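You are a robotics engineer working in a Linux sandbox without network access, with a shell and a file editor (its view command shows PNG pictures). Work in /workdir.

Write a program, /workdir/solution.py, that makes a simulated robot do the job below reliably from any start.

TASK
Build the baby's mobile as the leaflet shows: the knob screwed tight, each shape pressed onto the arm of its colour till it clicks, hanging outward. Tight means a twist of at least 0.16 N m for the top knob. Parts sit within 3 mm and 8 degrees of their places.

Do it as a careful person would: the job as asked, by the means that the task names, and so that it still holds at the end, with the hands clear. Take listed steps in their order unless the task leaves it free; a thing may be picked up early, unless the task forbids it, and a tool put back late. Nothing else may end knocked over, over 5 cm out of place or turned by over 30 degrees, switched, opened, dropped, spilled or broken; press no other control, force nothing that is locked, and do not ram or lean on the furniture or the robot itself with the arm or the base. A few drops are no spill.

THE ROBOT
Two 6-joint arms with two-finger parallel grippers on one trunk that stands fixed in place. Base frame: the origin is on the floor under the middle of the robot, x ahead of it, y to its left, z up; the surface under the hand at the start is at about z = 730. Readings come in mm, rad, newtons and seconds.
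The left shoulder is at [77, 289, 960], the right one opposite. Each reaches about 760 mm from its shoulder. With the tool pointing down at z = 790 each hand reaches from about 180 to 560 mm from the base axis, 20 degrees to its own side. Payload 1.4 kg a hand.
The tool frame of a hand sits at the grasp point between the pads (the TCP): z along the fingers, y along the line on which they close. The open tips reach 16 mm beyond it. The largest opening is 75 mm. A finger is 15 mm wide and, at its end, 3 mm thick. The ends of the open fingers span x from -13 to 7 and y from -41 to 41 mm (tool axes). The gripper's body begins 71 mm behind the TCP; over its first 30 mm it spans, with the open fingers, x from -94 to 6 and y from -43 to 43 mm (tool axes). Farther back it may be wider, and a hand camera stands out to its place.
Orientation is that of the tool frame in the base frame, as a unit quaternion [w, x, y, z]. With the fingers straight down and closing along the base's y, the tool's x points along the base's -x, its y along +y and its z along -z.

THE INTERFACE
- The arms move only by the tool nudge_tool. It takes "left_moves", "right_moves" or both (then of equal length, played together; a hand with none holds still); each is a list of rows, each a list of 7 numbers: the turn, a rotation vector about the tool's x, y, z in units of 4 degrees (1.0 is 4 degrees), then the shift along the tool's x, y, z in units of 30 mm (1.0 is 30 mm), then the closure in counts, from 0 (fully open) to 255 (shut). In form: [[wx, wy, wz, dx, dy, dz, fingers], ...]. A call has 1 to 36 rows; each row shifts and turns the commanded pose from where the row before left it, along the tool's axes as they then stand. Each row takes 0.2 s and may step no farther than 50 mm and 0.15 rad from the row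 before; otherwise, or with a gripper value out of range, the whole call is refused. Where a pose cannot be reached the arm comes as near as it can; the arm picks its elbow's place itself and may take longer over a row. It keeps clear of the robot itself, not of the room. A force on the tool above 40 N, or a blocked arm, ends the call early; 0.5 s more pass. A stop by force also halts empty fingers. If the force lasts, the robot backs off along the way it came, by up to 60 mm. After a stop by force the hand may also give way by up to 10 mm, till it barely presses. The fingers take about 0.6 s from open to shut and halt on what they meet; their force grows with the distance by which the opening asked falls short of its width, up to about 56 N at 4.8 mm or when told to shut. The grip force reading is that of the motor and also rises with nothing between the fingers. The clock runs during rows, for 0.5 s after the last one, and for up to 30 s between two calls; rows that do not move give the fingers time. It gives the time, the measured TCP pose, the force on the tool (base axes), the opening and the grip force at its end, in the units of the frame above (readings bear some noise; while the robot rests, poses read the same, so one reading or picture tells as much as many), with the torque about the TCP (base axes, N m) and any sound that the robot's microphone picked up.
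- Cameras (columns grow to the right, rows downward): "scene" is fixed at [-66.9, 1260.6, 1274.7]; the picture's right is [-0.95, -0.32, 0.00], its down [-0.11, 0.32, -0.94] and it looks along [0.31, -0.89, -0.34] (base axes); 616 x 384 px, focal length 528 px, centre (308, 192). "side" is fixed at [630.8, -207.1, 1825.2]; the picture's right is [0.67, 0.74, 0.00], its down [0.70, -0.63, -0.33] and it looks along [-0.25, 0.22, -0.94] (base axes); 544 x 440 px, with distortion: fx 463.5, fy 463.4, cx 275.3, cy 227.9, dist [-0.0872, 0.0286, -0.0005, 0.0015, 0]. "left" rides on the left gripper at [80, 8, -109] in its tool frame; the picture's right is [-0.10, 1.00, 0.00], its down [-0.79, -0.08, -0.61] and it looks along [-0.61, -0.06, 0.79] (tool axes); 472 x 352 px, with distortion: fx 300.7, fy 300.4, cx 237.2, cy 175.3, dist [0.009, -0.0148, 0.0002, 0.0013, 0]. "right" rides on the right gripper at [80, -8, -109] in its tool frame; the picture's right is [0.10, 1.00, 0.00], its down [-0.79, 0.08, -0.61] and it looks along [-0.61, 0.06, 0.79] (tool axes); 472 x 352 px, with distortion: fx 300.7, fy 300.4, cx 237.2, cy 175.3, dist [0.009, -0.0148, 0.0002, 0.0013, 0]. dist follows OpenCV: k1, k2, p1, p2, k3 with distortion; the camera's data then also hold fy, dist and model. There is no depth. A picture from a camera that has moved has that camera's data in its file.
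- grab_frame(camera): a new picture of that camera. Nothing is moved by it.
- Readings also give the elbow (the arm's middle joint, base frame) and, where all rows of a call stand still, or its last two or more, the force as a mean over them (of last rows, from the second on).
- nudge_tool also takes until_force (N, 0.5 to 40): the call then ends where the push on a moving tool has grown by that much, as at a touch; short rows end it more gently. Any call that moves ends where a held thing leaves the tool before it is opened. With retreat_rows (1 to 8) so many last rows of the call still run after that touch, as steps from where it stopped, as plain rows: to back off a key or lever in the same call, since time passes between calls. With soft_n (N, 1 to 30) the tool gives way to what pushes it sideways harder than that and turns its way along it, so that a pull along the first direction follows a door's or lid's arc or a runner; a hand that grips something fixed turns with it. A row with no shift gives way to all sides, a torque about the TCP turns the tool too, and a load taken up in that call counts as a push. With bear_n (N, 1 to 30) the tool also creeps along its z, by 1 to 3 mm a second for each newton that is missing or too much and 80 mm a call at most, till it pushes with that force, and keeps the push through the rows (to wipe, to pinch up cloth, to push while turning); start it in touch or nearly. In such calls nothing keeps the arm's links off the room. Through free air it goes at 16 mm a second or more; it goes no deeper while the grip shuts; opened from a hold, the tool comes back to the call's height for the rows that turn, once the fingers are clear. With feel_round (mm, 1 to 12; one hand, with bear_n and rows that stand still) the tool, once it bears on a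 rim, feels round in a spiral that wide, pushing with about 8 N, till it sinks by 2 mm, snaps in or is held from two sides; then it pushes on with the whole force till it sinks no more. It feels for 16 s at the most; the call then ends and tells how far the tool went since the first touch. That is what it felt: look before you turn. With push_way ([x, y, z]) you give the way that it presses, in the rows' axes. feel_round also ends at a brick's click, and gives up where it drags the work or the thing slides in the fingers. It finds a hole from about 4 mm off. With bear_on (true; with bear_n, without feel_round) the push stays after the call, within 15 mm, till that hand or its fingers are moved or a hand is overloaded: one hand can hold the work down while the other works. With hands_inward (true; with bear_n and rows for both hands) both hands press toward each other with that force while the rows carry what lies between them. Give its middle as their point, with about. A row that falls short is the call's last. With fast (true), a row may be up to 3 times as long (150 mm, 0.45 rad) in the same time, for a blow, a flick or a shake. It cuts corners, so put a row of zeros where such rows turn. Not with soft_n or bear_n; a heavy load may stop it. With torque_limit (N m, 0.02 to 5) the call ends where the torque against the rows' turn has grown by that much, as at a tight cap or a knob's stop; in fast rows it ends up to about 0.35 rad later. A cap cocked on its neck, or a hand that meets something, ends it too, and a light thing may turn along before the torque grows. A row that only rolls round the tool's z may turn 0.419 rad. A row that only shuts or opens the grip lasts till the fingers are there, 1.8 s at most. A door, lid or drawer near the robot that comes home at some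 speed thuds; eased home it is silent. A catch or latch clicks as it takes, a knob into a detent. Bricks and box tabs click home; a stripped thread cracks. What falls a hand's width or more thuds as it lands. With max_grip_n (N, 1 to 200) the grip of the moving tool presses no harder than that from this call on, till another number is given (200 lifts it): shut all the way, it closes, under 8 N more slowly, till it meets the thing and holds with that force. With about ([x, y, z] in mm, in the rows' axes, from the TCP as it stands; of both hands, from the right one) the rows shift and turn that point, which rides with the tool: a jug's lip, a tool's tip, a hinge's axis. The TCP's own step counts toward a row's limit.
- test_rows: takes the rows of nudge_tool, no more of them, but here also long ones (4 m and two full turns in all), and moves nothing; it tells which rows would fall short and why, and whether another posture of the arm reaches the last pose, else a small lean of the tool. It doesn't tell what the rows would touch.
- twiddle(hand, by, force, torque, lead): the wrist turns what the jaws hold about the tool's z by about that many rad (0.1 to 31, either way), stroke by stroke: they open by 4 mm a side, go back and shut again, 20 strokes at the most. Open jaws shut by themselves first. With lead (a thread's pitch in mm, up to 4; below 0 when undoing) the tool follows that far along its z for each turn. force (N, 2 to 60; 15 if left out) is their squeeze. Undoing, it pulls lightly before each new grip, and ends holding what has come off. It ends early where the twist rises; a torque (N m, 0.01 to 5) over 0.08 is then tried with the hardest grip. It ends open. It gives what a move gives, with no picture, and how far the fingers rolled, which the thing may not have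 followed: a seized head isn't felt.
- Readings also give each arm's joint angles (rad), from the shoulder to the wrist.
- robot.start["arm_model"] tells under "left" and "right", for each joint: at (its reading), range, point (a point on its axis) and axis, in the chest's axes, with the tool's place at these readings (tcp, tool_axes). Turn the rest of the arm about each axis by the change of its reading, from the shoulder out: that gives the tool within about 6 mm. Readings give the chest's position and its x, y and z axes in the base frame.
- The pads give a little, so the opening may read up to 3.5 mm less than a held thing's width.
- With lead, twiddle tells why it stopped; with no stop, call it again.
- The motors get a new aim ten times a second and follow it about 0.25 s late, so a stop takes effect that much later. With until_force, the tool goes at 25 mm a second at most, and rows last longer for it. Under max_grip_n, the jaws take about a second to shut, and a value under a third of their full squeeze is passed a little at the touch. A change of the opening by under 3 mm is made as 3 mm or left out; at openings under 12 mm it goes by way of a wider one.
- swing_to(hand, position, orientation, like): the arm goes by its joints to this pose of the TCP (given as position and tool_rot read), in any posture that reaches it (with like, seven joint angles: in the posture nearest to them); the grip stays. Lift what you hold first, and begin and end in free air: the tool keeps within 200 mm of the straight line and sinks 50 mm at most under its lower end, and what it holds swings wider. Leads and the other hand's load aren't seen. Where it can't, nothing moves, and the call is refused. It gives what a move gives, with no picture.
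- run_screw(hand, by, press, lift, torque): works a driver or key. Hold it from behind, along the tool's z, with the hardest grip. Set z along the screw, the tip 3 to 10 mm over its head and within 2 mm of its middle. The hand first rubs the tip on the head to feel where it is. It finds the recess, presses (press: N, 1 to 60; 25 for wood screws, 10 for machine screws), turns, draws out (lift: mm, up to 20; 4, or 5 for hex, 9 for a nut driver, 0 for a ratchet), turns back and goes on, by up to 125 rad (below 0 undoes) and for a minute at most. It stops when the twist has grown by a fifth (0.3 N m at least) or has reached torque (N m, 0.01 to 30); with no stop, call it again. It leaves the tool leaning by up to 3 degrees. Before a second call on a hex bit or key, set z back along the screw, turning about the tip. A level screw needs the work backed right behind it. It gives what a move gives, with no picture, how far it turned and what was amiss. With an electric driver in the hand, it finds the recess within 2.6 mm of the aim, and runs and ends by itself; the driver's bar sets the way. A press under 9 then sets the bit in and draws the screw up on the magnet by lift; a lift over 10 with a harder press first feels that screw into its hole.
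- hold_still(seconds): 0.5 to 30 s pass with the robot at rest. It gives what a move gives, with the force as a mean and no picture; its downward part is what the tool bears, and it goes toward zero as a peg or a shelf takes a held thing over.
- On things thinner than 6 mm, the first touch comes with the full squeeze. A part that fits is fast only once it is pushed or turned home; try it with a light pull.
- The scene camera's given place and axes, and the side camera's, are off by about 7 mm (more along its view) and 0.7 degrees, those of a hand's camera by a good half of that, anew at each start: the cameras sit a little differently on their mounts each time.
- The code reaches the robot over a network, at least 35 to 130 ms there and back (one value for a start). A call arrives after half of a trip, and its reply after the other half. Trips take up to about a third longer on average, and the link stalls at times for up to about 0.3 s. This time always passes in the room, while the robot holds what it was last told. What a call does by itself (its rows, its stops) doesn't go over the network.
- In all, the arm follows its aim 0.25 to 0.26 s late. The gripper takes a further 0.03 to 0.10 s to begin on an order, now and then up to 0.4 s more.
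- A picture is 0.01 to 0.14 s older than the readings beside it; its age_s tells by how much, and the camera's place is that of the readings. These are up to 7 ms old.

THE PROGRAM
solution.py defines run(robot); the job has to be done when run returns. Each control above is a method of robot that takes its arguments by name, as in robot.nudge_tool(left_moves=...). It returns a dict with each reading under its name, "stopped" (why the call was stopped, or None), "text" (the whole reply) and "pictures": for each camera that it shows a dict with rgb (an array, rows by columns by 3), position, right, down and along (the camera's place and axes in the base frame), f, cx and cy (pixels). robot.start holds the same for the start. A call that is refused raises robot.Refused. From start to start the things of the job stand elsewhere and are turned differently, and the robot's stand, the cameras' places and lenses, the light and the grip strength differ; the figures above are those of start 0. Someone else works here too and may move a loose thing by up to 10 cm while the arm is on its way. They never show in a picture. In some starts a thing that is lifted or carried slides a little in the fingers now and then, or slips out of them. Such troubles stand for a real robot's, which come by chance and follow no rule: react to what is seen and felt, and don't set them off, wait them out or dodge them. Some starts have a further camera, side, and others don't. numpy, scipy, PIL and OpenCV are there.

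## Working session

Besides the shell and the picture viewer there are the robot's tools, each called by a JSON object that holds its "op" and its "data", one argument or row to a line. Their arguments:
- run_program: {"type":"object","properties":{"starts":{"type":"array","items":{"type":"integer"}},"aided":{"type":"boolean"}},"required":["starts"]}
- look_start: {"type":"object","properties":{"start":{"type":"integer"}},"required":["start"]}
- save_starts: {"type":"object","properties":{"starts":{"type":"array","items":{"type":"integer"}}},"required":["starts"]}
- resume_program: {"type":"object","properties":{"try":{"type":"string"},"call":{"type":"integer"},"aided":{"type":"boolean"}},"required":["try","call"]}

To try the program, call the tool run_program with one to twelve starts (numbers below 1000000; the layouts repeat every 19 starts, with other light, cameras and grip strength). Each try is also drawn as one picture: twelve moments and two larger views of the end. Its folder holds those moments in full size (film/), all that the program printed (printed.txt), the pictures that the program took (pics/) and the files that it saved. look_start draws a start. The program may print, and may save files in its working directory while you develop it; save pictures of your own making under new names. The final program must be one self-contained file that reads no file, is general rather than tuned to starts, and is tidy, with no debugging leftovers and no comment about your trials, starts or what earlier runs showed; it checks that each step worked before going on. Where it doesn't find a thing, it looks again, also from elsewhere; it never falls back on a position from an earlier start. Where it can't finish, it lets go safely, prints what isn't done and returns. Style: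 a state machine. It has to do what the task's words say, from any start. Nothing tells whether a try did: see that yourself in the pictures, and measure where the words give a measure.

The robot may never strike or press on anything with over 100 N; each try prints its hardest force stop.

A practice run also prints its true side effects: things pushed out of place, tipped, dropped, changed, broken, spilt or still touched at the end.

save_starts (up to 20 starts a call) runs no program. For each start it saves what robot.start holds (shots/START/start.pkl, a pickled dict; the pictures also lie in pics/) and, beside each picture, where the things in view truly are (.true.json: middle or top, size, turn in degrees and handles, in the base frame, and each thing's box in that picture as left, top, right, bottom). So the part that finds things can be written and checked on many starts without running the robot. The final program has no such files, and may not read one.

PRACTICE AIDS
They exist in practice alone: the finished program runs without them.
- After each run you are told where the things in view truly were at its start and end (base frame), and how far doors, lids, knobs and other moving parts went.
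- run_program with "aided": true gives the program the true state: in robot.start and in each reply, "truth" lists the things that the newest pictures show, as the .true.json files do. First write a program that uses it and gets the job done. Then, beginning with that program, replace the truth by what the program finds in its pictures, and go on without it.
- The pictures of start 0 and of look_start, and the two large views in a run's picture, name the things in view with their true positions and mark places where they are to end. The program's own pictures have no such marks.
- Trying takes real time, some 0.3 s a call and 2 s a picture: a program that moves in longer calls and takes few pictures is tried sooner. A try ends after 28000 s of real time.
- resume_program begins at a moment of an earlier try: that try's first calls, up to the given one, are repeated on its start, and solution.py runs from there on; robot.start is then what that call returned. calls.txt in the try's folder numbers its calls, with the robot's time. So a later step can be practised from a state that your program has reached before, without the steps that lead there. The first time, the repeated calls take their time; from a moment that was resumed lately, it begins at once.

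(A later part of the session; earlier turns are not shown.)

```bash
cd /workdir; cat src/f_plan.py
```

```text
# ---------------------------------------------------------------------------------------------------------------------
# Keeping clear

STAND = np.array([-300.0, -460.0, 790.0]), np.array([165.0, 460.0, 858.0])
LEVERS = np.array([700, 700, 520, 320, 260, 170])  # how far a joint may move any point of the arm, for each rad
POLE = np.array([(-44.0, 0.0, z) for z in range(880, 1300, 45)]), np.full(10, 46.0)
FAR, HEAP_RADIUS, SHOULDER_RADIUS = 60.0, 110.0, 70.0


class Pieces:
    """A union of convex pieces, each given by its corners."""

    def __init__(self, pieces):
        planes = [np.unique(ConvexHull(corners).equations.round(3), axis=0) for corners in pieces]
        self.corners, self.planes = np.concatenate(pieces), np.concatenate(planes)
        self.starts = np.cumsum([0] + [len(each) for each in planes[:-1]])

    def distance(self, points):
        return np.maximum.reduceat(self.planes[:, :3] @ points.T + self.planes[:, 3:], self.starts).min(0)


def build_gripper():
    sections = finger_sections(0, 1)
    sections[-1][:, 2] = FINGER_REACH
    root = np.concatenate([sections[0], sections[0] - (0, 0, 14), sections[1]])
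    finger = Pieces([np.concatenate(sections[2:]), np.concatenate(sections[1:3]) - (3, 0, 0), root])
    camera = put(frame((66, 0, -114), LEFT * 38 * DEGREE), box(-13, 13, -19, 19, -13, 13))
    body = [box(-95, 7, -44, 44, -109, -70), put(shift(-44), cylinder(31, -200, -90, 8)), camera,
            box(-20, 66, -12, 12, -126, -110)]
    return finger, Pieces([solid[0] for solid in body])


FINGER_PIECES, BODY_PIECES = build_gripper()


def finger_distance(points, opening):
    """How far points of the tool frame are from the fingers."""
    return FINGER_PIECES.distance(np.column_stack([points[:, 0], np.abs(points[:, 1]) - opening / 2, points[:, 2]]))


def gripper_distance(points, opening):
    return np.minimum(finger_distance(points, opening), BODY_PIECES.distance(points))


def gripper_corners(opening):
    finger = FINGER_PIECES.corners + (0, opening / 2, 0)
    return np.concatenate([finger, finger * (1, -1, 1), BODY_PIECES.corners])


GRIPPER_BALLS = np.array([(0, 18, 8, 22), (0, -18, 8, 22), (-15, 0, -35, 40), (-44, 0, -85, 62), (-44, 0, -165, 52),
                          (66, 0, -114, 34)], float)


def link_balls(points, axes, sign):
    """Centres of balls that cover an arm from its shoulder to its wrist, and their radii."""
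    lines = [np.linspace(points[k], points[k + 1], count, endpoint=False) for k, count in ((1, 5), (2, 6), (3, 2))]
    centres = np.vstack(lines + [points[4], points[4] + 55 * sign * axes[4]])
    return centres, np.array([55.0] * 9 + [48.0] * 2 + [42.0] * 4)


def arms_gap(world, joints):
    """Roughly how far the two arms are apart, each at the readings given for its side."""
    balls = []
    for side, sign in SIDES.items():
        points, axes, tool = world.chain(side, joints[side])
        links = np.column_stack(link_balls(points, axes, sign))
        balls.append(np.vstack([links, np.column_stack([carried(tool, GRIPPER_BALLS[:, :3]), GRIPPER_BALLS[:, 3]])]))
    return (norm(balls[0][:, None, :3] - balls[1][:, :3], axis=2) - balls[0][:, 3:] - balls[1][:, 3]).min()


class Obstacles:
    """All that one arm has to keep clear of, with what it holds; poses may put things elsewhere, or nowhere."""

    def __init__(self, world, side, poses=None, other_arm=True):
        self.world, self.side = world, side
        poses = {name: world.pose(name) for name in world.things()} | (poses or {})
        clouds, balls = [np.zeros((1, 3))], [POLE] + [(centre[None], [HEAP_RADIUS]) for centre in world.clutter]
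        for name, pose in poses.items():
            holder = world.parent[world.root(name)] if name in world else None
            if pose is not None and holder != side and (other_arm or holder is None):
                shell = MODELS[name].shell
                clouds.append(carried(pose, shell[shell[:, 2] > 1] if name == "board" else shell))
        held = [carried(world.relative(side, name), MODELS[name].shell[::len(MODELS[name].shell) // 250 + 1])
                for name in world.things() if world.parent[world.root(name)] == side]
        self.load = np.concatenate(held) if held else None
        if other_arm:
            other = OTHER[side]
            points, axes, tool = world.chain(other, world.joints[other])
            clouds.append(carried(tool, gripper_model(round(world.opening[other])).shell))
            balls += [link_balls(points, axes, SIDES[other]),
                      (carried(tool, np.array([(66.0, 0, -114), (20, 0, -118), (-82, 0, -100)])), np.array([24.0, 20, 25]))]
        self.points = np.concatenate(clouds)
        self.tree = cKDTree(self.points)
        self.centres, self.radii = (np.concatenate(column) for column in zip(*balls))

    def off_ground(self, points):
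        return points[:, 2] - self.world.ground(points)

    def off_fixed(self, points):
        """Distance from the robot's stand, from clutter and from the other arm's links."""
        stand = norm(np.maximum(np.maximum(STAND[0] - points, points - STAND[1]), 0), axis=1)
        return np.minimum(stand, (norm(points[:, None] - self.centres, axis=2) - self.radii).min(1))

    def roomy(self, tools):
        """A quick and rough test of many poses of the tool: whether the gripper may be clear there."""
        centres = (GRIPPER_BALLS[:, :3] @ tools[:, :3, :3].transpose(0, 2, 1) + tools[:, None, :3, 3]).reshape(-1, 3)
        room = np.minimum(self.tree.query(centres, distance_upper_bound=70)[0], self.off_ground(centres))
        return (np.minimum(room, self.off_fixed(centres)).reshape(-1, len(GRIPPER_BALLS)) > GRIPPER_BALLS[:, 3]).all(1)

    def gaps(self, joints, opening, tool=None):
        """The least gaps of the gripper to the ground, of the gripper to things, of the rest of the arm and of its load."""
        points, axes, at_joints = self.world.chain(self.side, joints)
        tool = at_joints if tool is None else tool
        corners = carried(tool, gripper_corners(opening))
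        near = carried(inverse(tool), self.points)
        near = near[(np.abs(near - (-8, 0, -92)) < np.array([92, 65, 108]) + FAR / 2).all(1)]
        gripper = min(gripper_distance(near, opening).min(initial=FAR / 2),
                      (gripper_distance(carried(inverse(tool), self.centres), opening) - self.radii).min())
        centres, radii = link_balls(points, axes, SIDES[self.side])
        links = np.minimum(self.tree.query(centres, distance_upper_bound=120)[0], self.off_ground(centres))
        links = np.minimum(links, self.off_fixed(centres)) - radii
        shoulder = np.vstack([centres[:4], points[0] - 60 * UP])
        own = gripper_distance(carried(inverse(tool), shoulder), opening).min() - SHOULDER_RADIUS
        rest, load = min(links[1:].min(), self.off_fixed(corners).min(), own), FAR
        if self.load is not None:
            held = carried(tool, self.load)
            load = min(self.tree.query(held, distance_upper_bound=FAR)[0].min(), self.off_ground(held).min(),
                       self.off_fixed(held).min(), norm(held[::5, None] - shoulder, axis=2).min() - SHOULDER_RADIUS)
        return np.array([self.off_ground(corners).min(), gripper, rest, load])

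    def spare(self, joints, opening, margins):
        """By how much the gaps exceed these margins."""
        return (self.gaps(joints, opening) - margins).min() if leeway(joints) > -0.03 else -FAR

    def free(self, start, end, opening, margins):
        """Whether the joints can go straight from start to end."""
        length, done = LEVERS @ np.abs(end - start) + 1e-6, 0.0
        while done < length:
            spare = self.spare(start + (end - start) * done / length, opening, margins)
            if spare < 0:
                return False
            done += 1.6 * (spare + max(2.0, 0.7 * margins.min()))
        return True

    def route(self, start, end, opening, margin=14.0):
        """Waypoints in joint space from start to end, or None. Two trees grow toward each other, then get pruned."""
        margins = np.minimum(margin, np.minimum(self.gaps(start, opening), self.gaps(end, opening)) - 1)
        if self.free(start, end, opening, margins):
            return [start, end]
        trees = [[[start]], [[end]]]
        for attempt in range(260):
            growing, other = trees[attempt % 2], trees[1 - attempt % 2]
            aim = start + (end - start) * RANDOM.uniform(-0.1, 1.1) + (0, -0.25, -0.1, 0.2, 0, 0)
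            aim = np.clip(aim + RANDOM.normal(0, 0.15 + attempt / 400, 6), LOWEST + 0.05, HIGHEST - 0.05)
            branch = min(growing, key=lambda path: LEVERS @ np.abs(path[-1] - aim))
            for part in (1, 0.4, 0.15):
                tip = branch[-1] + part * (aim - branch[-1])
                if self.spare(tip, opening, margins) > 0 and self.free(tip, branch[-1], opening, margins):
                    growing.append(branch + [tip])
                    partner = min(other, key=lambda path: LEVERS @ np.abs(path[-1] - tip))
                    if self.free(tip, partner[-1], opening, margins):
                        path = growing[-1] + partner[::-1]
                        return self.pruned(path if attempt % 2 == 0 else path[::-1], opening, margins)
                    break
        return None

    def pruned(self, path, opening, margins):
        for _ in range(2):
            fine = np.concatenate([np.linspace(a, b, 3, endpoint=False) for a, b in zip(path, path[1:])] + [path[-1:]])
            path, k = [fine[0]], 0
            while k < len(fine) - 1:
                k = next((j for j in range(len(fine) - 1, k + 1, -1) if self.free(fine[k], fine[j], opening, margins)), k + 1)
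                path.append(fine[k])
            path = path[::-1]
        return path


# ---------------------------------------------------------------------------------------------------------------------
# Grasps

# A pinch is a frame with its y along the fingers' line. Only with a firm one can a part be put on its seat. Its skew
# tells how far the part lies toward the tip of one finger.
Pinch = namedtuple("Pinch", "pose width cost firm skew", defaults=(0.0, True, 0.0))
Grasps = namedtuple("Grasps", "tools widths points costs firm")
FINGER_PLAY = 5.0  # how far each finger stands off a thing before and after it is gripped
# Where on the pads the pinched point may lie (x and z in the tool frame), and a cost.
PAD_POINTS = [(0, 7, 0), (0, 10, 0.1), (0.5, 12.5, 0.2), (3, 9, 0.3), (3, 12.5, 0.4), (-2.5, 12.5, 0.4)]


def kind(name):
    return "arm" if name in ARMS else "shape" if name in SHAPES else name


def plate_pinches(shape):
    """Pinches across a shape's plate whose width hardly changes if the fingers are a little off."""
    corners = np.array(plate_outline(shape))
    outline = np.linspace(corners, np.roll(corners, 1, 0), 20).reshape(-1, 2)
    outline = np.column_stack([np.full(len(outline), PLATE_X), outline])
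    for azimuth in range(0, 360, 15):
        pose = frame(outline.mean(0)) @ spin(AHEAD, azimuth)
        _, along, aside = carried(inverse(pose), outline).T
        for offset in (0, -4, 4, -8, 8):
            bands = [along[np.abs(aside - offset - error) < 6.5] for error in (-2.5, 0, 2.5)]
            before, (low, high), after = np.array([(band.min(), band.max()) for band in bands])
            if np.abs(after - before).max() < 2.2:
                for tilt in (0, -12, 12):
                    middle = pose @ shift(0, (low + high) / 2, offset) @ spin(UP, tilt)
                    yield Pinch(middle, high - low + abs(tilt) / 30, 0.5 + abs(tilt) / 60, False, abs(tilt) * (high - low) / 115)
                break


def pinches_of(name):
    def level(point, azimuths, *rest):
        return [Pinch(frame(point) @ spin(UP, azimuth - 90), *rest) for azimuth in azimuths]

    if name == "mast":
        return [pinch for z in (70, 95, 120, 145) for width, start, cost in ((20.1, 0, 0), (23.2, 30, 0.3))
                for pinch in level((0, 0, z), range(start, 360, 60), width, cost + abs(z - 95) / 80)]
    if name in ARMS:
        return level((0, 0, 6), (60, 120, 240, 300), 32.4) + level((34, 0, 6), (90, 270), 17.8, 0.4) + level(
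            (-34, 0, 6), (90, 270), 17.8, 0.4)
    if name in SHAPES:
        cap = [pinch for turn in (0, -20, 20, -40, 40) for pinch in level((0, 0, 9), (90 + turn, 270 + turn), 18, abs(turn) / 60)]
        ends = [Pinch(shift(z=CAP_HEIGHT / 2) @ spin(AHEAD, turn), CAP_HEIGHT, 0.5, False) for turn in (-90, 90)]
        stem = [pinch for z in (0, -10, -20) for turn, width in ((0, 5.6), (-22, 7.6), (22, 7.6))
                for pinch in level((PLATE_X, 0, z), (90 + turn, 270 + turn), width, 0.5 + abs(turn) / 30, False)]
        return cap + ends + stem + list(plate_pinches(name))
    height, width = {"foot": (36, 44.4), "disc": (5.5, 52), "knob": (12, 29.2)}[name]
    return level((0, 0, height), range(0, 360, 15), width)


def off_bar(name, tool, width):
    """How far the fingers that hold a shape stay from the bar under its cap, which would take the push meant for it."""
    edges = np.array([(x, y, 0) for x in range(-30, 11, 2) for y in (-9, 9)] + [(10, y, 0) for y in range(-8, 9, 2)])
    return finger_distance(carried(inverse(tool), edges), width - 3).min() if name in SHAPES else FAR


@lru_cache(maxsize=None)
def grasps_of(name):
    """The tool's poses in the part's frame at which only the pads touch it."""
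    shell, found = MODELS[name].shell[::2], []
    for pinch in pinches_of(name):
        for pitch in range(0, 360, 10):
            for x, z, pad_cost in PAD_POINTS if pinch.firm else ((0, 10, 0), (0.5, 13, 0.15), (0.5, 15.5, 0.6)):
                tool = pinch.pose @ spin(LEFT, pitch) @ shift(-x, 0, pinch.skew - z)
                near = carried(inverse(tool), shell)
                if BODY_PIECES.distance(near[::3]).min() > 6 and all(
                        finger_distance(near, pinch.width + extra).min() > 0.3 for extra in (1.6, 2 * FINGER_PLAY)):
                    firm = pinch.firm and off_bar(name, tool, pinch.width) > 2.8
                    found.append((tool, pinch.width, pinch.pose[:3, 3], pinch.cost + pad_cost, firm))
    return Grasps(*(np.array(column) for column in zip(*found)))


def posture_cost(joints):
    """Grows as the joints near their limits; infinite beyond them."""
    room = leeway(joints)
    return np.where(room > 0.05, 0.08 / np.maximum(room, 0.05), np.inf)


def tilt_cost(name, tools, seated):
    """How little these poses of the tool suit a part that lies about, or one that is on its seat."""
    lean = np.arccos(np.clip(-tools[:, 2, 2], -1, 1))
    if name == "knob" and seated:
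        # A lean toward the camera's side brings the wrist near the thread's axis, which allows long strokes.
        return np.where((tools[:, 2, 0] < 0.01) & (lean < 0.8), 2 * np.abs(lean - 0.35), np.inf)
    return lean ** 2 * (0.15 if seated and kind(name) in ("mast", "shape") else 0.7)


# ---------------------------------------------------------------------------------------------------------------------
# Where the parts go

SIXTHS = [spin(UP, 60 * k) for k in range(6)]
STACK_TOP = MAST_SHOULDER + DISC_HEIGHT + 3 * ARM_HEIGHT
THREAD_START = STUD_TOP - 4.5
LIFT = 35.0
# A part's pose on its parent, and how far above that it first meets the guide and is clear of all.
Seat = namedtuple("Seat", "parent pose entry rise")
Place = namedtuple("Place", "pose rise seat", defaults=(LIFT, None))


def yaw_of(pose):
    return np.arctan2(pose[1, 0], pose[0, 0]) / DEGREE


def wrapped(degrees, period=360):
    return (degrees + period / 2) % period - period / 2


def seats_of(world, name):
    if name == "mast":
        return [Seat("foot", shift(z=BOSS_TOP - SOCKET_DEPTH) @ turn, SOCKET_DEPTH, SOCKET_DEPTH + 15) for turn in SIXTHS]
    if name == "knob":
        return [Seat("mast", shift(z=THREAD_START) @ spin(UP, yaw), 4.5, 16) for yaw in range(0, 360, 45)]
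    if name in SHAPES:
        arm = next(arm for arm in ARMS if SHAPES[name] in ARMS[arm])
        return [Seat(arm, spin(UP, 180 * ARMS[arm].index(SHAPES[name])) @ shift(PIN_RADIUS, 0, BAR_TOP), PIN_TOP - BAR_TOP, 22)]
    height, turns = MAST_SHOULDER, SIXTHS
    if name in ARMS:
        level = list(ARMS).index(name)
        height += DISC_HEIGHT + level * ARM_HEIGHT
        if level:
            turns = [SIXTHS[(round(yaw_of(world.value[list(ARMS)[0]]) / 60) + level) % 6]]
    return [Seat("mast", shift(z=height) @ turn, SPIGOT_TOP - height, STUD_TOP - height + 12) for turn in turns]


def goals_of(world, name):
    return [Place(world.pose(seat.parent) @ seat.pose, seat.rise, seat) for seat in seats_of(world, name)]


CELL = 5.0
FLOOR_PLAN = np.stack(np.meshgrid(np.arange(100, 900, CELL), np.arange(-800, 800, CELL), [BOARD_Z], indexing="ij"), -1)[:, :, 0]


def off_edge(world, points):
    """How far inside the board's edge points lie."""
    return (BOARD_HALF - np.abs(carried(inverse(world.pose("board")), points)[..., :2])).min(-1)


def off_things(world, names, points):
    """How far points are from these things, as seen from above."""
    shells = [carried(world.pose(name), MODELS[name].shell) for name in names if name in world]
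    shells = np.concatenate([shell[shell[:, 2] > BOARD_Z + 1] if name == "board" else shell
                             for name, shell in zip(names, shells)] + [np.zeros((1, 3))])
    return cKDTree(shells[:, :2]).query(points[..., :2], distance_upper_bound=300)[0]


def crowding(world, name, sites):
    """By how much a loose part is too near each site: for the foot to stand there, or for a hand to take the part."""
    reach = {"mast": 0, "disc": 110}.get(name, 175)
    distance = norm((sites - world.pose(name)[:3, 3])[..., :2], axis=-1)
    return np.maximum(FOOT_RADIUS + 14 - off_things(world, [name], sites), reach - distance)


def choose_site(world):
    """A place for the foot that both hands reach well, and from which few parts have to be cleared."""
    sites = FLOOR_PLAN[(FLOOR_PLAN[..., 0] >= 305) & (off_edge(world, FLOOR_PLAN) > FOOT_RADIUS - 10)]
    left, right = (norm((sites - shoulder)[:, :2], axis=1) for shoulder in SHOULDERS.values())
    cost = 1.5 * np.maximum(0, left - 355) + np.maximum(0, right - 420)
    cost += 3 * np.maximum(0, 175 - off_things(world, ["board"], sites))
    for name in PARTS[1:]:
        if name in world:
            too_near = crowding(world, name, sites)
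            cost += 100 * (too_near > -4) + 0.3 * np.clip(too_near + 25, 0, 25)
    return sites[cost.argmin()]


def resting_places(world, name, site, rests, count=200):
    """Some poses in which a part can be put down on the board, each with a cost that grows as it gets hemmed in."""
    others = [other for other in world.things() if world.root(other) != name]
    room = np.minimum(off_things(world, others, FLOOR_PLAN), 30 + 3 * (off_edge(world, FLOOR_PLAN) - 12))
    room = np.minimum(room, norm((FLOOR_PLAN - site)[..., :2], axis=-1) - (FOOT_RADIUS if name == "mast" else 140))
    spots = FLOOR_PLAN[::3, ::3][(room[::3, ::3] > 20) & (FLOOR_PLAN[::3, ::3, 0] > 230)]
    model, found = MODELS[name], []
    for rest in [rest for rest in rests if not lies_oddly(name, rest)] or rests:
        centre = carried(rest, model.mass_centre)
        change = 0.6 * (rest[2, :3] @ world.pose(name)[2, :3] < 0.9 and name != "mast")
        for yaw in range(0, 360, 20) if centre[2] < 25 or len(rests) == 1 else ():
            pose = spin(UP, yaw) @ shift(-centre[0], -centre[1]) @ rest
            cells = ((spots[:, None] + carried(pose, model.cloud[:60]) - FLOOR_PLAN[0, 0])[..., :2] / CELL).round().astype(int)
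            least = room[cells[..., 0].clip(0, len(room) - 1), cells[..., 1].clip(0, room.shape[1] - 1)].min(1)
            for k in np.flatnonzero(least > 13):
                cost = change + 14 / min(least[k], 60) + norm(spots[k, :2] - (350, 0)) / 900
                found.append((cost + RANDOM.uniform(0, 1.5), cost, spots[k], pose))
    return [(cost, Place(frame(spot) @ pose)) for _, cost, spot, pose in sorted(found, key=lambda entry: entry[0])[:count]]


# ---------------------------------------------------------------------------------------------------------------------
# Choosing a hand and a grasp

Transfer = namedtuple("Transfer", "side grasp width point firm goal cost")
BACK_OFF = 45.0  # how far along its fingers a hand comes in to a grasp, and leaves it
GRASP_GAPS = np.array([0.3, 1.5, 8, -FAR])
DETOUR_COST = 1.5
STROKE_STEP = 7.5  # degrees


class Planner:
    """Plans how a part gets from where it is to one of some places. If it is held, its grasp is the only one."""

    def __init__(self, world, name, held_by=None, shunned=()):
        self.world, self.name, self.start = world, name, Place(world.pose(name))
        self.grasps, self.sides, self.margins = grasps_of(name), list(SIDES), GRASP_GAPS
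        if held_by:
            tool = inverse(world.value[name])
            only = tool, held_by.width, held_by.point, 0.0, held_by.firm and off_bar(name, tool, held_by.width) > 0.7
            self.grasps = Grasps(*(np.array([entry]) for entry in only))
            self.start, self.sides, self.margins = None, [held_by.side], GRASP_GAPS - 1.5
        gone = dict.fromkeys([name] + world.children(name))
        self.obstacles = {side: Obstacles(world, side, gone, other_arm=False) for side in self.sides}
        self.extras = {side: self.grasps.costs + sum(self.likeness(earlier) for earlier in shunned if earlier.side == side)
                       for side in self.sides}
        self.known = {}

    def likeness(self, transfer):
        return np.exp(-(norm(self.grasps.tools[:, :3, :3] - transfer.grasp[:3, :3], axis=(1, 2)) / 0.6) ** 2)

    def costs(self, side, place):
        """For each grasp, how awkward it is at a place, by the arm's reach and the ground, till clear tells more."""
        if place is None:
            return np.zeros(1)
        key = side, place.pose.tobytes()
            tools = place.pose @ self.grasps.tools
            lowest = (tools[:, 2, :3] @ gripper_corners(0).T).min(1) + tools[:, 2, 3]
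            lowest -= np.abs(tools[:, 2, 1]) * (self.grasps.widths / 2 + FINGER_PLAY)
            above = lowest - self.world.ground(carried(place.pose, MODELS[self.name].cloud[:60])).max()
            cost = np.select([above > 1.6, above > 0.3, above > -10], [0, 0.2, 1], np.inf)
            cost += tilt_cost(self.name, tools, place.seat) + np.where(self.grasps.firm | (not place.seat), 0, np.inf)
            tools = tools[np.isfinite(cost)]
            ways = [tools, shift(z=place.rise + 5) @ tools, tools @ shift(z=-BACK_OFF)]
            if self.name == "knob" and place.seat:
                ways += [turned(tools, spin(UP, -degrees), place.pose[:3, 3]) for degrees in (45, 90)]
            cost[np.isfinite(cost)] += posture_cost(self.world.rough_joints(side, np.stack(ways))).max(0)
            self.known[key] = cost, set()
        return self.known[key][0]

    def clear(self, side, place, k):
        """Whether a grasp's cost is final. If not, it is raised as the hand is hemmed in there, on its way in or up."""
        costs = self.costs(side, place)
        if place is None or k in self.known[side, place.pose.tobytes()][1]:
            return True
        self.known[side, place.pose.tobytes()][1].add(k)
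        tool, opening = place.pose @ self.grasps.tools[k], self.grasps.widths[k] + 2 * FINGER_PLAY
        ways = [way for part in (1, 0.3, 0.65) for way in (tool @ shift(z=-part * BACK_OFF), shift(z=part * place.rise) @ tool)]
        least = FAR
        for each in [tool] + ways:
            gaps = self.obstacles[side].gaps(self.world.rough_joints(side, each), opening, each) - self.margins
            if not gaps.min() >= 0:
                costs[k] = np.inf
                return False
            least = min(least, gaps[1], gaps[2])
        costs[k] += max(0, 1 - least / 4)
        return least >= 4

    def estimate(self, start, goals):
        """The best transfer as far as is known: its cost, hand, goal and grasp."""
        options = [(self.extras[side] + self.costs(side, start) + self.costs(side, goal), side, goal)
                   for side in self.sides for goal in goals]
        costs, side, goal = min(options, key=lambda option: option[0].min())
        return costs.min(), side, goal, costs.argmin()

    def transfer(self, start, goals, dearest=np.inf):
        while True:
            cost, side, goal, k = self.estimate(start, goals)
            if cost >= dearest:
                return None
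            if self.clear(side, start, k) and self.clear(side, goal, k):
                tool, width, point, _, firm = (column[k] for column in self.grasps)
                return Transfer(side, tool, width, point, firm, goal, cost)

    def detour(self, rests, goals, dearest=np.inf):
        """The transfer to the resting place from which the part goes on best, or, with no goals, to the best one."""
        def bound(cost, place):
            return cost + self.estimate(self.start, [place])[0] + (self.estimate(place, goals)[0] if goals else 0)

        queue = sorted(((bound(*rest), k) for k, rest in enumerate(rests)), reverse=True)
        best = None
        for _ in range(150):
            if not queue or queue[-1][0] >= dearest - 0.2:
                break
            k = queue.pop()[1]
            cost, place = rests[k]
            first = bound(cost, place) < dearest and self.transfer(self.start, [place], dearest - cost)
            second = first and goals and self.transfer(place, goals, dearest - cost - first.cost)
            if second or (first and not goals):
                dearest = cost + first.cost + (second.cost if second else 0)
                best = first._replace(cost=dearest)
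        return best

    def as_held(self):
        """The pose in which a held part, turned as it is, has come down to the plane z = 0, or its fingers have."""
        pose, corners = self.world.pose(self.name), gripper_corners(self.grasps.widths[0] + 2 * FINGER_PLAY)
        points = np.concatenate([MODELS[self.name].verts, carried(self.grasps.tools[0], corners)])
        return shift(z=1 - carried(pose, points)[:, 2].min()) @ pose

    def plan(self, goals, site):
        """The next transfer on the way to one of the goals, or None. With no goals, the part is just put aside."""
        direct = self.transfer(self.start, goals) if goals else None
        if (goals and self.name == "foot") or (direct and (self.start is None or direct.cost < 4)):
            return direct
        rests = resting_places(self.world, self.name, site, MODELS[self.name].rests())
        if self.start is None:
            return self.detour(rests, []) or self.detour(resting_places(self.world, self.name, site, [self.as_held()]), [])
        return self.detour(rests, goals, direct.cost - DETOUR_COST if direct else np.inf) or direct


def moved_foot(world, pose):
    """The world as it would be with the foot, and all that is on it, at another pose."""
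    trial = copy.copy(world)
    trial.value = world.value | {"foot": pose}
    return trial


def plan_shapes(world, names, shunned):
    """How far to turn the mobile first, and the shape and transfer that come next; None if there is no way."""
    def plans(turn, names, dearest):
        trial, found = moved_foot(world, world.pose("foot") @ spin(UP, -turn)), {}
        for name in names:
            planner, goals = Planner(trial, name, shunned=shunned[name]), goals_of(trial, name)
            found[name] = planner.transfer(planner.start, goals, dearest) if dearest else planner.plan(goals, site)
        return {name: plan for name, plan in found.items() if plan}

    site = world.pose("foot")[:3, 3]
    for some, dearest, step in [(names, 2.0, 20), (names, 3.5, 20)] + [([name], None, 60) for name in names]:
        options = [plans(0, some, dearest)]
        if not options[0]:
            options += [plans(turn, some, dearest) for turn in range(step, 360, step)]
        worth = np.array([sum(1 / (1 + plan.cost) for plan in option.values()) for option in options])
        # A turn that suits its neighbours too is safe from a few degrees of error.
        k = np.argmax(np.where(worth > 0, 2 * worth + np.roll(worth, 1) + np.roll(worth, -1), 0))
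        if options[k]:
            return step * k, *min(options[k].items(), key=lambda item: item[1].cost)
    return None


def stroke_from(world, side, axis, tool):
    """The tool's poses as it turns clockwise about a frame's z, for as long as the arm can follow."""
    tools = axis @ np.array([spin(UP, -STROKE_STEP * k) for k in range(round(210 / STROKE_STEP))]) @ inverse(axis) @ tool
    joints = world.rough_joints(side, np.stack([tools, tools @ shift(z=-BACK_OFF / 2)]))
    smooth = np.abs(np.diff(joints[0], axis=0, prepend=joints[0, :1])).max(1) < 0.35
    return tools[np.cumprod((leeway(joints).min(0) > 0.09) & smooth) > 0]


def plan_stroke(world):
    """The hand, and its grasp in the knob's frame, that allow the longest stroke."""
    knob, options = world.pose("knob"), []
    for side in SIDES:
        for lean in (0, 10, 20, 30):
            for azimuth in range(0, 360, 10):
                grasp = shift(z=12) @ spin(UP, azimuth) @ spin(LEFT, 180 - lean) @ shift(z=-8)
                options.append((len(stroke_from(world, side, knob, knob @ grasp)) - lean / 12, side, grasp))
    return max(options, key=lambda option: option[0])[1:]
```

```bash
cd /workdir; cat src/b_kin.py src/c_mesh.py
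```

```text
# ---------------------------------------------------------------------------------------------------------------------
# The arms

SIDES = {"left": 1, "right": -1}
OTHER = {"left": "right", "right": "left"}
SHOULDERS = {side: np.array([60.0, 300.0 * sign, 960.0]) for side, sign in SIDES.items()}
SHOULDER_OFFSET, UPPER_ARM, FOREARM, ELBOW_KINK, WRIST_LINK = 20.0, 264.0, np.hypot(60, 245), np.arctan2(60, 245), 74.0
WRIST_TO_TCP = np.array([44.0, 0.0, 166.3])
LINK_MASSES = np.array([1.4, 1.0, 0.47, 0.4, 0.6])
# The elbow stops short of its full stretch, where the force reading is of no use.
LOWEST = np.array([-2.0, -1.3, 0.5, -1.536, 0.035, -2.059])
HIGHEST = np.array([2.0, 2.05, 2.95, 1.536, 3.107, 2.059])
FULL_OPENING = 75.0


def arm_chain(side, joints):
    """A point on each joint's axis, the axes, and the tool's pose."""
    sign = SIDES[side]
    out = np.array([np.cos(joints[0]), -sign * np.sin(joints[0]), 0])
    across = np.array([-out[1], out[0], 0])
    pitch = joints[1] + joints[2] + joints[3]
    angles = np.array([joints[1], joints[1] + joints[2] - ELBOW_KINK, pitch, pitch + np.pi / 2])
    upper, fore, link, swivel = np.sin(angles)[:, None] * out + np.cos(angles)[:, None] * UP
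    steps = [SHOULDERS[side], SHOULDER_OFFSET * out, UPPER_ARM * upper, FOREARM * fore, WRIST_LINK * link, 0 * UP]
    points = np.cumsum(steps, 0)
    z = link * np.sin(joints[4]) - sign * across * np.cos(joints[4])
    y = across * np.sin(joints[4]) + sign * link * np.cos(joints[4])
    cos, sin = np.cos(joints[5]), sign * np.sin(joints[5])
    turn = np.stack([swivel * cos - y * sin, y * cos + swivel * sin, z], 1)
    axes = np.array([-sign * UP, across, across, across, -sign * swivel, -sign * z])
    return points, axes, frame(points[5] + turn @ WRIST_TO_TCP, turn)


def tool_pose(side, joints):
    return arm_chain(side, joints)[2]


def arm_joints(side, poses):
    """The joint angles for one pose of the tool or for an array of them; NaN where it is out of reach."""
    sign = SIDES[side]
    x, z = poses[..., :3, 0], poses[..., :3, 2]
    wrist = poses[..., :3, 3] - poses[..., :3, :3] @ WRIST_TO_TCP - SHOULDERS[side]
    heading = np.arctan2(wrist[..., 1], wrist[..., 0])
    cos, sin = np.cos(heading), np.sin(heading)
    pitch = np.arctan2(z[..., 0] * cos + z[..., 1] * sin, z[..., 2]) % (2 * np.pi)
    swivel = np.stack([np.cos(pitch) * cos, np.cos(pitch) * sin, -np.sin(pitch)], -1)
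    sideways = np.arccos(np.clip(sign * (z[..., 0] * sin - z[..., 1] * cos), -1, 1))
    roll = np.arctan2(-sign * np.sum(np.cross(z, swivel) * x, -1), np.sum(swivel * x, -1))
    out = np.hypot(wrist[..., 0], wrist[..., 1]) - SHOULDER_OFFSET - WRIST_LINK * np.sin(pitch)
    up = wrist[..., 2] - WRIST_LINK * np.cos(pitch)
    bend = (out ** 2 + up ** 2 - UPPER_ARM ** 2 - FOREARM ** 2) / (2 * UPPER_ARM * FOREARM)
    bend = np.arccos(np.where(np.abs(bend) < 1, bend, np.nan))
    lean = np.arctan2(out, up) - np.arctan2(FOREARM * np.sin(bend), UPPER_ARM + FOREARM * np.cos(bend))
    return np.stack([-sign * heading, lean, bend + ELBOW_KINK, pitch - lean - bend - ELBOW_KINK, sideways, roll], -1)


def leeway(joints):
    """How far the joints are from their nearest limit; below zero if they are beyond it."""
    return np.nan_to_num(np.minimum(joints - LOWEST, HIGHEST - joints).min(-1), nan=-1.0)


def weight_torques(side, joints):
    """The torques (N m) of the arm's own weight about its joints."""
    points, axes, tool = arm_chain(side, joints)
    centres = np.vstack([(points[1:4] + points[2:5]) / 2, points[4], points[4] + 70 * tool[:3, 2]])
    beyond = np.triu(np.ones((6, 5)), -1) * LINK_MASSES
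    moment = beyond @ centres - beyond.sum(1)[:, None] * points
    return 9.81e-3 * (moment[:, 0] * axes[:, 1] - moment[:, 1] * axes[:, 0])


def camera_mount(side):
    """The pose of a hand's camera in the tool frame, as built."""
    sign = SIDES[side]
    axes = np.array([[-0.0975 * sign, 0.9952, 0], [-0.7873, -0.077 * sign, -0.6118], [-0.609, -0.0595 * sign, 0.791]])
    return frame((80, 7.65 * sign, -109), Rotation.from_matrix(axes.T).as_matrix())


# ---------------------------------------------------------------------------------------------------------------------
# Meshes: a solid is a pair (vertices, triangles)


def ring(count, z, radius=None, flats=None):
    """Points round the z axis: on a circle, or on a hexagon with a flat toward +x."""
    angle = np.arange(count) * 2 * np.pi / count + np.pi / 6
    if flats is None:
        radius = radius / np.sqrt(np.cos(np.pi / count))
    else:
        radius = flats / 2 / np.cos((angle + np.pi / 6) % (np.pi / 3) - np.pi / 6)
    return np.stack([radius * np.cos(angle), radius * np.sin(angle), np.full(count, float(z))], 1)


def triangulate(points):
    """Ear clipping of a counter-clockwise polygon."""
    def area(a, b, c):
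        return (b[0] - a[0]) * (c[1] - a[1]) - (b[1] - a[1]) * (c[0] - a[0])

    points, left, out = np.asarray(points).tolist(), list(range(len(points))), []
    while len(left) > 2:
        for k in range(len(left)):
            ear = left[k - 2], left[k - 1], left[k]
            a, b, c = (points[i] for i in ear)
            inside = (min(area(a, b, p), area(b, c, p), area(c, a, p)) > -1e-9
                      for p in (points[i] for i in left if i not in ear))
            if area(a, b, c) > 1e-9 and not any(inside):
                break
        out.append(ear)
        del left[k - 1]
    return out


def loft(*rings, hollow=False):
    """A solid through rings of equal length. A hollow one joins the last ring to the first; else both are capped."""
    n, m = len(rings[0]), len(rings)
    faces = []
    for k in range(m if hollow else m - 1):
        for i in range(n):
            a, b, c, d = k * n + i, k * n + (i + 1) % n, (k + 1) % m * n + (i + 1) % n, (k + 1) % m * n + i
            faces += [(a, b, c), (a, c, d)]
    if not hollow:
        faces += [(c, b, a) for a, b, c in triangulate(rings[0][:, :2])]
        faces += [tuple((m - 1) * n + i for i in ear) for ear in triangulate(rings[-1][:, :2])]
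    return np.concatenate(rings), np.array(faces)


def prism(outline, z0, z1):
    outline = np.array(outline, float)
    if cv2.contourArea(outline.astype(np.float32), True) < 0:
        outline = outline[::-1]
    return loft(*(np.column_stack([outline, np.full(len(outline), z)]) for z in (z0, z1)))


def box(x0, x1, y0, y1, z0, z1):
    return prism([(x0, y0), (x1, y0), (x1, y1), (x0, y1)], z0, z1)


def cylinder(radius, z0, z1, count=12):
    return loft(ring(count, z0, radius), ring(count, z1, radius))


def put(pose, solid):
    return carried(pose, solid[0]), solid[1]


class Model:
    """A mesh of (solid, colour) pieces, with samples along its edges and a cloud of points on its surface.

    Beyond round_from, the model's facets stand for a body of revolution, and so tell nothing of its yaw. The slide is
    the twist, and its range, under which most of the outline stays as it is.
    """

    def __init__(self, pieces, spacing=2.5, round_from=np.inf, yaw_period=360, slide=None, reversible=False):
        offsets = np.cumsum([0] + [len(solid[0]) for solid, _ in pieces])
        self.verts = np.concatenate([solid[0] for solid, _ in pieces])
        self.faces = np.concatenate([solid[1] + offset for (solid, _), offset in zip(pieces, offsets)])
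        self.colours = np.concatenate([[COLOURS.index(colour)] * len(solid[1]) for solid, colour in pieces])
        self.main_colour = COLOURS.index(pieces[0][1])
        self.yaw_period, self.slide, self.reversible = yaw_period, slide, reversible
        corners = self.verts[self.faces]
        normals = np.cross(corners[:, 1] - corners[:, 0], corners[:, 2] - corners[:, 0])
        areas = norm(normals, axis=1) / 2
        self.normals = normals / np.maximum(2 * areas[:, None], 1e-9)
        volumes = np.sum(normals * corners[:, 0], 1)
        self.mass_centre = volumes @ corners.sum(1) / (4 * volumes.sum())
        self.middle = (self.verts.min(0) + self.verts.max(0)) / 2
        self.radius = norm(self.verts - self.middle, axis=1).max()
        self.sample_edges(spacing)
        self.round = norm(self.points[:, :2], axis=1) >= round_from
        random = np.random.default_rng(0)
        count = int(min(areas.sum() / 12, 1200))
        self.cloud_faces = random.choice(len(areas), count, p=areas / areas.sum())
        self.cloud = np.einsum("nk,nki->ni", random.dirichlet(np.ones(3), count), corners[self.cloud_faces])
        self.shell = np.concatenate([self.cloud, self.points[self.sharp], self.verts])

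    def sample_edges(self, spacing):
        owner = {(face[i - 1], face[i]): k for k, face in enumerate(self.faces.tolist()) for i in range(3)}
        edges = np.array([(i, j, k, owner[j, i]) for (i, j), k in owner.items() if i < j])
        flatness = np.sum(self.normals[edges[:, 2]] * self.normals[edges[:, 3]], 1)
        edges, flatness = edges[flatness < 0.9999], flatness[flatness < 0.9999]
        along = self.verts[edges[:, 1]] - self.verts[edges[:, 0]]
        length = norm(along, axis=1)
        count = np.maximum(1, np.round(length / spacing)).astype(int)
        index = np.repeat(np.arange(len(edges)), count)
        part = np.concatenate([(np.arange(n) + 0.5) / n for n in count])
        self.points = self.verts[edges[index, 0]] + along[index] * part[:, None]
        self.steps = (along / count[:, None])[index]
        self.sides = edges[index, 2:]
        self.sharp = flatness[index] < 0.8

    @lru_cache(maxsize=None)
    def rests(self):
        """The poses in which the model lies steadily on the plane z = 0."""
        hull, found = ConvexHull(self.verts), []
        heights = -(hull.equations[:, :3] @ self.mass_centre + hull.equations[:, 3])
        for k in np.argsort(heights):
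            down = hull.equations[k, :3]
            pose = shift(z=-hull.equations[k, 3]) @ swing(down, -UP)
            points, centre = carried(pose, self.verts), carried(pose, self.mass_centre)
            footprint = cv2.convexHull(points[points[:, 2] < 0.3, :2].astype(np.float32))
            alike = (abs(down[2] + other[2, 2]) < 0.1 if self.yaw_period < 360 else down @ other[2, :3] < -0.98
                     for other in found)
            steady = cv2.pointPolygonTest(footprint, centre[:2].tolist(), True) > 0.05 * heights[k]
            if steady and not any(alike) and not (self.reversible and down[2] > 0.9):
                found.append(pose)
        return found


def first_hit(rays, verts, faces):
    """For rays (x / z, y / z) and a mesh in a camera's frame, the depth at which each ray meets it, or infinity."""
    a, b, c = verts[faces].transpose(1, 0, 2)
    sides = np.stack([np.cross(b, c), np.cross(c, a), np.cross(a, b)])
    volume = np.sum(a * sides[0], 1)
    front = (volume < -1e-9) & (np.maximum(np.maximum(a[:, 2], b[:, 2]), c[:, 2]) > 0)
    if not front.any():
        return np.full(len(rays), np.inf)
    weights = np.column_stack([rays, np.ones(len(rays))]) @ (sides[:, front] / volume[front, None]).transpose(0, 2, 1)
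    return 1 / np.maximum(np.where(weights.min(0) >= 0, weights.sum(0), 0).max(1), 1e-12)


# ---------------------------------------------------------------------------------------------------------------------
# The things

COLOURS = ["dark", "green", "wood", "white", "pink", "red", "orange", "yellow", "teal", "blue", "purple", "steel"]
TABLE_Z, BOARD_Z = 730.0, 739.0
BOARD_HALF = np.array([460.0, 170.0])
POSTS = [(x, y) for x in (215, 300, 385) for y in (-35, 95)]
POST_HEIGHT, LEAFLET_LEAN = 85.0, spin(LEFT, 27)
FOOT_RADIUS, BOSS_RADIUS, BOSS_TOP, SOCKET_DEPTH = 62.0, 22.2, 42.0, 30.0
MAST_SHOULDER, SPIGOT_TOP, STUD_TOP = 160.0, 196.0, 210.0
DISC_HEIGHT, ARM_HEIGHT, BAR_TOP, PIN_RADIUS, PIN_TOP = 8.0, 10.0, 9.5, 105.0, 19.2
KNOB_HEIGHT, CAP_RADIUS, CAP_HEIGHT, PLATE_X = 25.0, 9.0, 12.5, 19.0
# The arms from the lowest to the highest, each with its colours toward +x and -x, and its yaw in degrees.
ARMS = {"yellow/blue arm": ("yellow", "blue", 180), "pink/teal arm": ("pink", "teal", 240),
        "orange/purple arm": ("orange", "purple", 300)}
SHAPES = {"cloud": "blue", "fish": "teal", "moon": "purple", "star": "yellow", "heart": "pink", "sun": "orange"}
PARTS = ["foot", "mast", "disc", *ARMS, "knob", *SHAPES]


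def arc(radius, start, end, count, centre=(0, -53.9)):
    angle = np.linspace(start, end, count) * DEGREE
    return np.column_stack([radius * np.cos(angle), radius * np.sin(angle)]) + centre


def plate_outline(shape):
    """The outline of a shape's plate in y and z, with the origin in the mouth of its cap."""
    if shape in ("star", "sun"):
        points, outer, inner = (5, 27.6, 13.8) if shape == "star" else (10, 26.7, 20.0)
        return arc(np.tile([outer, inner], points), 90, 450 - 180 / points, 2 * points)
    if shape == "heart":
        t = np.arange(28) * 2 * np.pi / 28
        rise = 13 * np.cos(t) - 5 * np.cos(2 * t) - 2 * np.cos(3 * t) - np.cos(4 * t)
        return np.column_stack([26.2 * np.sin(t) ** 3, 1.61 * rise - 49.8])
    if shape == "moon":
        return np.concatenate([arc(25.8, 55.3, 304.7, 17, (-0.2, -53.9)), arc(21.2, 252, 108, 9, (14.4, -53.9))])
    if shape == "cloud":
        half = np.array([(3.5, -31.8), (7.5, -33.1), (12.8, -38.5), (17.6, -40.7), (22.4, -44.4), (27.1, -50.0),
                         (27.9, -57.0), (24.1, -62.8), (16.3, -64.6)])
        return np.concatenate([half, half[::-1] * (-1, 1)])
    return [(27.7, -49.2), (21.1, -39.9), (10.8, -34.9), (-3.0, -34.1), (-15.2, -46.0), (-27.7, -37.4), (-27.7, -60.1),
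            (-15.1, -52.1), (-2.6, -62.5), (10.9, -63.1), (21.3, -57.5)]


def build_models():
    foot = [ring(48, z, radius) for z, radius in ((1.6, 62), (23, 62), (25.6, 59.5), (25.8, 22), (41, 22), (42, 21))]
    socket = [ring(48, z, flats=flats) for z, flats in ((42, 23.5), (39.6, 20.7), (1.6, 20.7))]
    mast = [ring(6, z, flats=flats) for z, flats in ((0, 20.1), (160, 20.1), (160, 14.1), (196, 14.1))]
    disc = [ring(36, 0, 26), ring(36, 8, 26), ring(36, 8, flats=14.4), ring(36, 0, flats=14.4)]
    hub = [ring(6, z, flats=flats) for z, flats in ((0, 32.4), (10, 32.4), (10, 14.4), (0, 14.4))]
    knob = [ring(24, z, radius) for z, radius in ((0, 11.1), (4.8, 14.5), (19, 14.5), (25, 10.1))]
    posts = [(put(shift(x, y), solid), "wood") for x, y in POSTS
             for solid in (cylinder(9, 0, POST_HEIGHT), cylinder(2.4, POST_HEIGHT, 96, 6))]
    models = {
        "board": Model([(box(-456, 456, -166, 166, -0.1, 0), "green")] + posts, 8),
        "leaflet": Model([(put(LEAFLET_LEAN, box(0, 2, -210, 210, 0, 297)), "white")], 10),
        "foot": Model([(loft(*foot, *socket, hollow=True), "white"), (cylinder(59.5, 0, 1.6, 24), "dark")], 6, 15, 60,
                      (0, 0, 0, 0, 0, 0.52)),
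        "mast": Model([(loft(*mast), "wood"), (cylinder(2.5, 196, STUD_TOP), "steel")], 3, np.inf, 60, (0, 0, 30, 0, 0, 0)),
        "disc": Model([(loft(*disc, hollow=True), "white")], 3.5, 15, 60, (0, 0, 0, 0, 0, 0.52), True),
        "knob": Model([(loft(*knob), "red")], 3, 0, 15)}
    for name, (ahead, behind, _) in ARMS.items():
        bars = [(box(16.2, 115, -8.9, 8.9, 0.5, 9.5), ahead), (box(-115, -16.2, -8.9, 8.9, 0.5, 9.5), behind)]
        pins = [(put(shift(x), cylinder(2.7, 9.5, PIN_TOP)), "wood") for x in (PIN_RADIUS, -PIN_RADIUS)]
        models[name] = Model(bars + [(loft(*hub, hollow=True), "wood")] + pins, 3, slide=(20, 0, 0, 0, 0, 0))
    upright = frame(turn=[[0, 0, 1], [1, 0, 0], [0, 1, 0]])
    for name, colour in SHAPES.items():
        solids = [cylinder(CAP_RADIUS, 0, CAP_HEIGHT, 18), box(7, 22.7, -3.9, 3.9, 5.6, 11.9),
                  box(15.8, 22.2, -2.8, 2.8, -45.6, 6), put(upright, prism(plate_outline(name), 15.3, 22.8))]
        models[name] = Model([(solid, colour) for solid in solids], 2)
    return models


MODELS = build_models()
# Sections through a finger from its root to its tip: z, the x of its back and front, the y of its inside and outside.
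FINGER = [(-57.8, -95.8, 7.8, 2.0, 23.5), (-50, -66.8, 6.3, 2.4, 22.7), (-19.6, -36.6, 6.5, 1.1, 10.2),
          (-12.7, -29.2, 6.2, 0.7, 7.5), (2.2, -16.4, 6.2, 0.0, 4.6), (14.2, -5.0, 5.8, 0.0, 2.8)]
FINGER_REACH = 16.0


def finger_sections(opening, sign):
    sections = [np.array([(back, inner, z), (front, inner, z), (front, outer, z), (back, outer, z)])
                for z, back, front, inner, outer in FINGER]
    return [((section + (0, opening / 2, 0)) * (1, sign, 1))[::sign] for section in sections]


@lru_cache(maxsize=None)
def gripper_model(opening):
    """What a camera sees of a gripper whose fingers are this far apart."""
    fingers = [loft(*finger_sections(opening, sign)) for sign in (1, -1)]
    body = [box(-95, 10, -50, 50, -90, -64), put(shift(-44), cylinder(30, -200, -90, 8))]
    return Model([(solid, "dark") for solid in fingers + body], 3)
```

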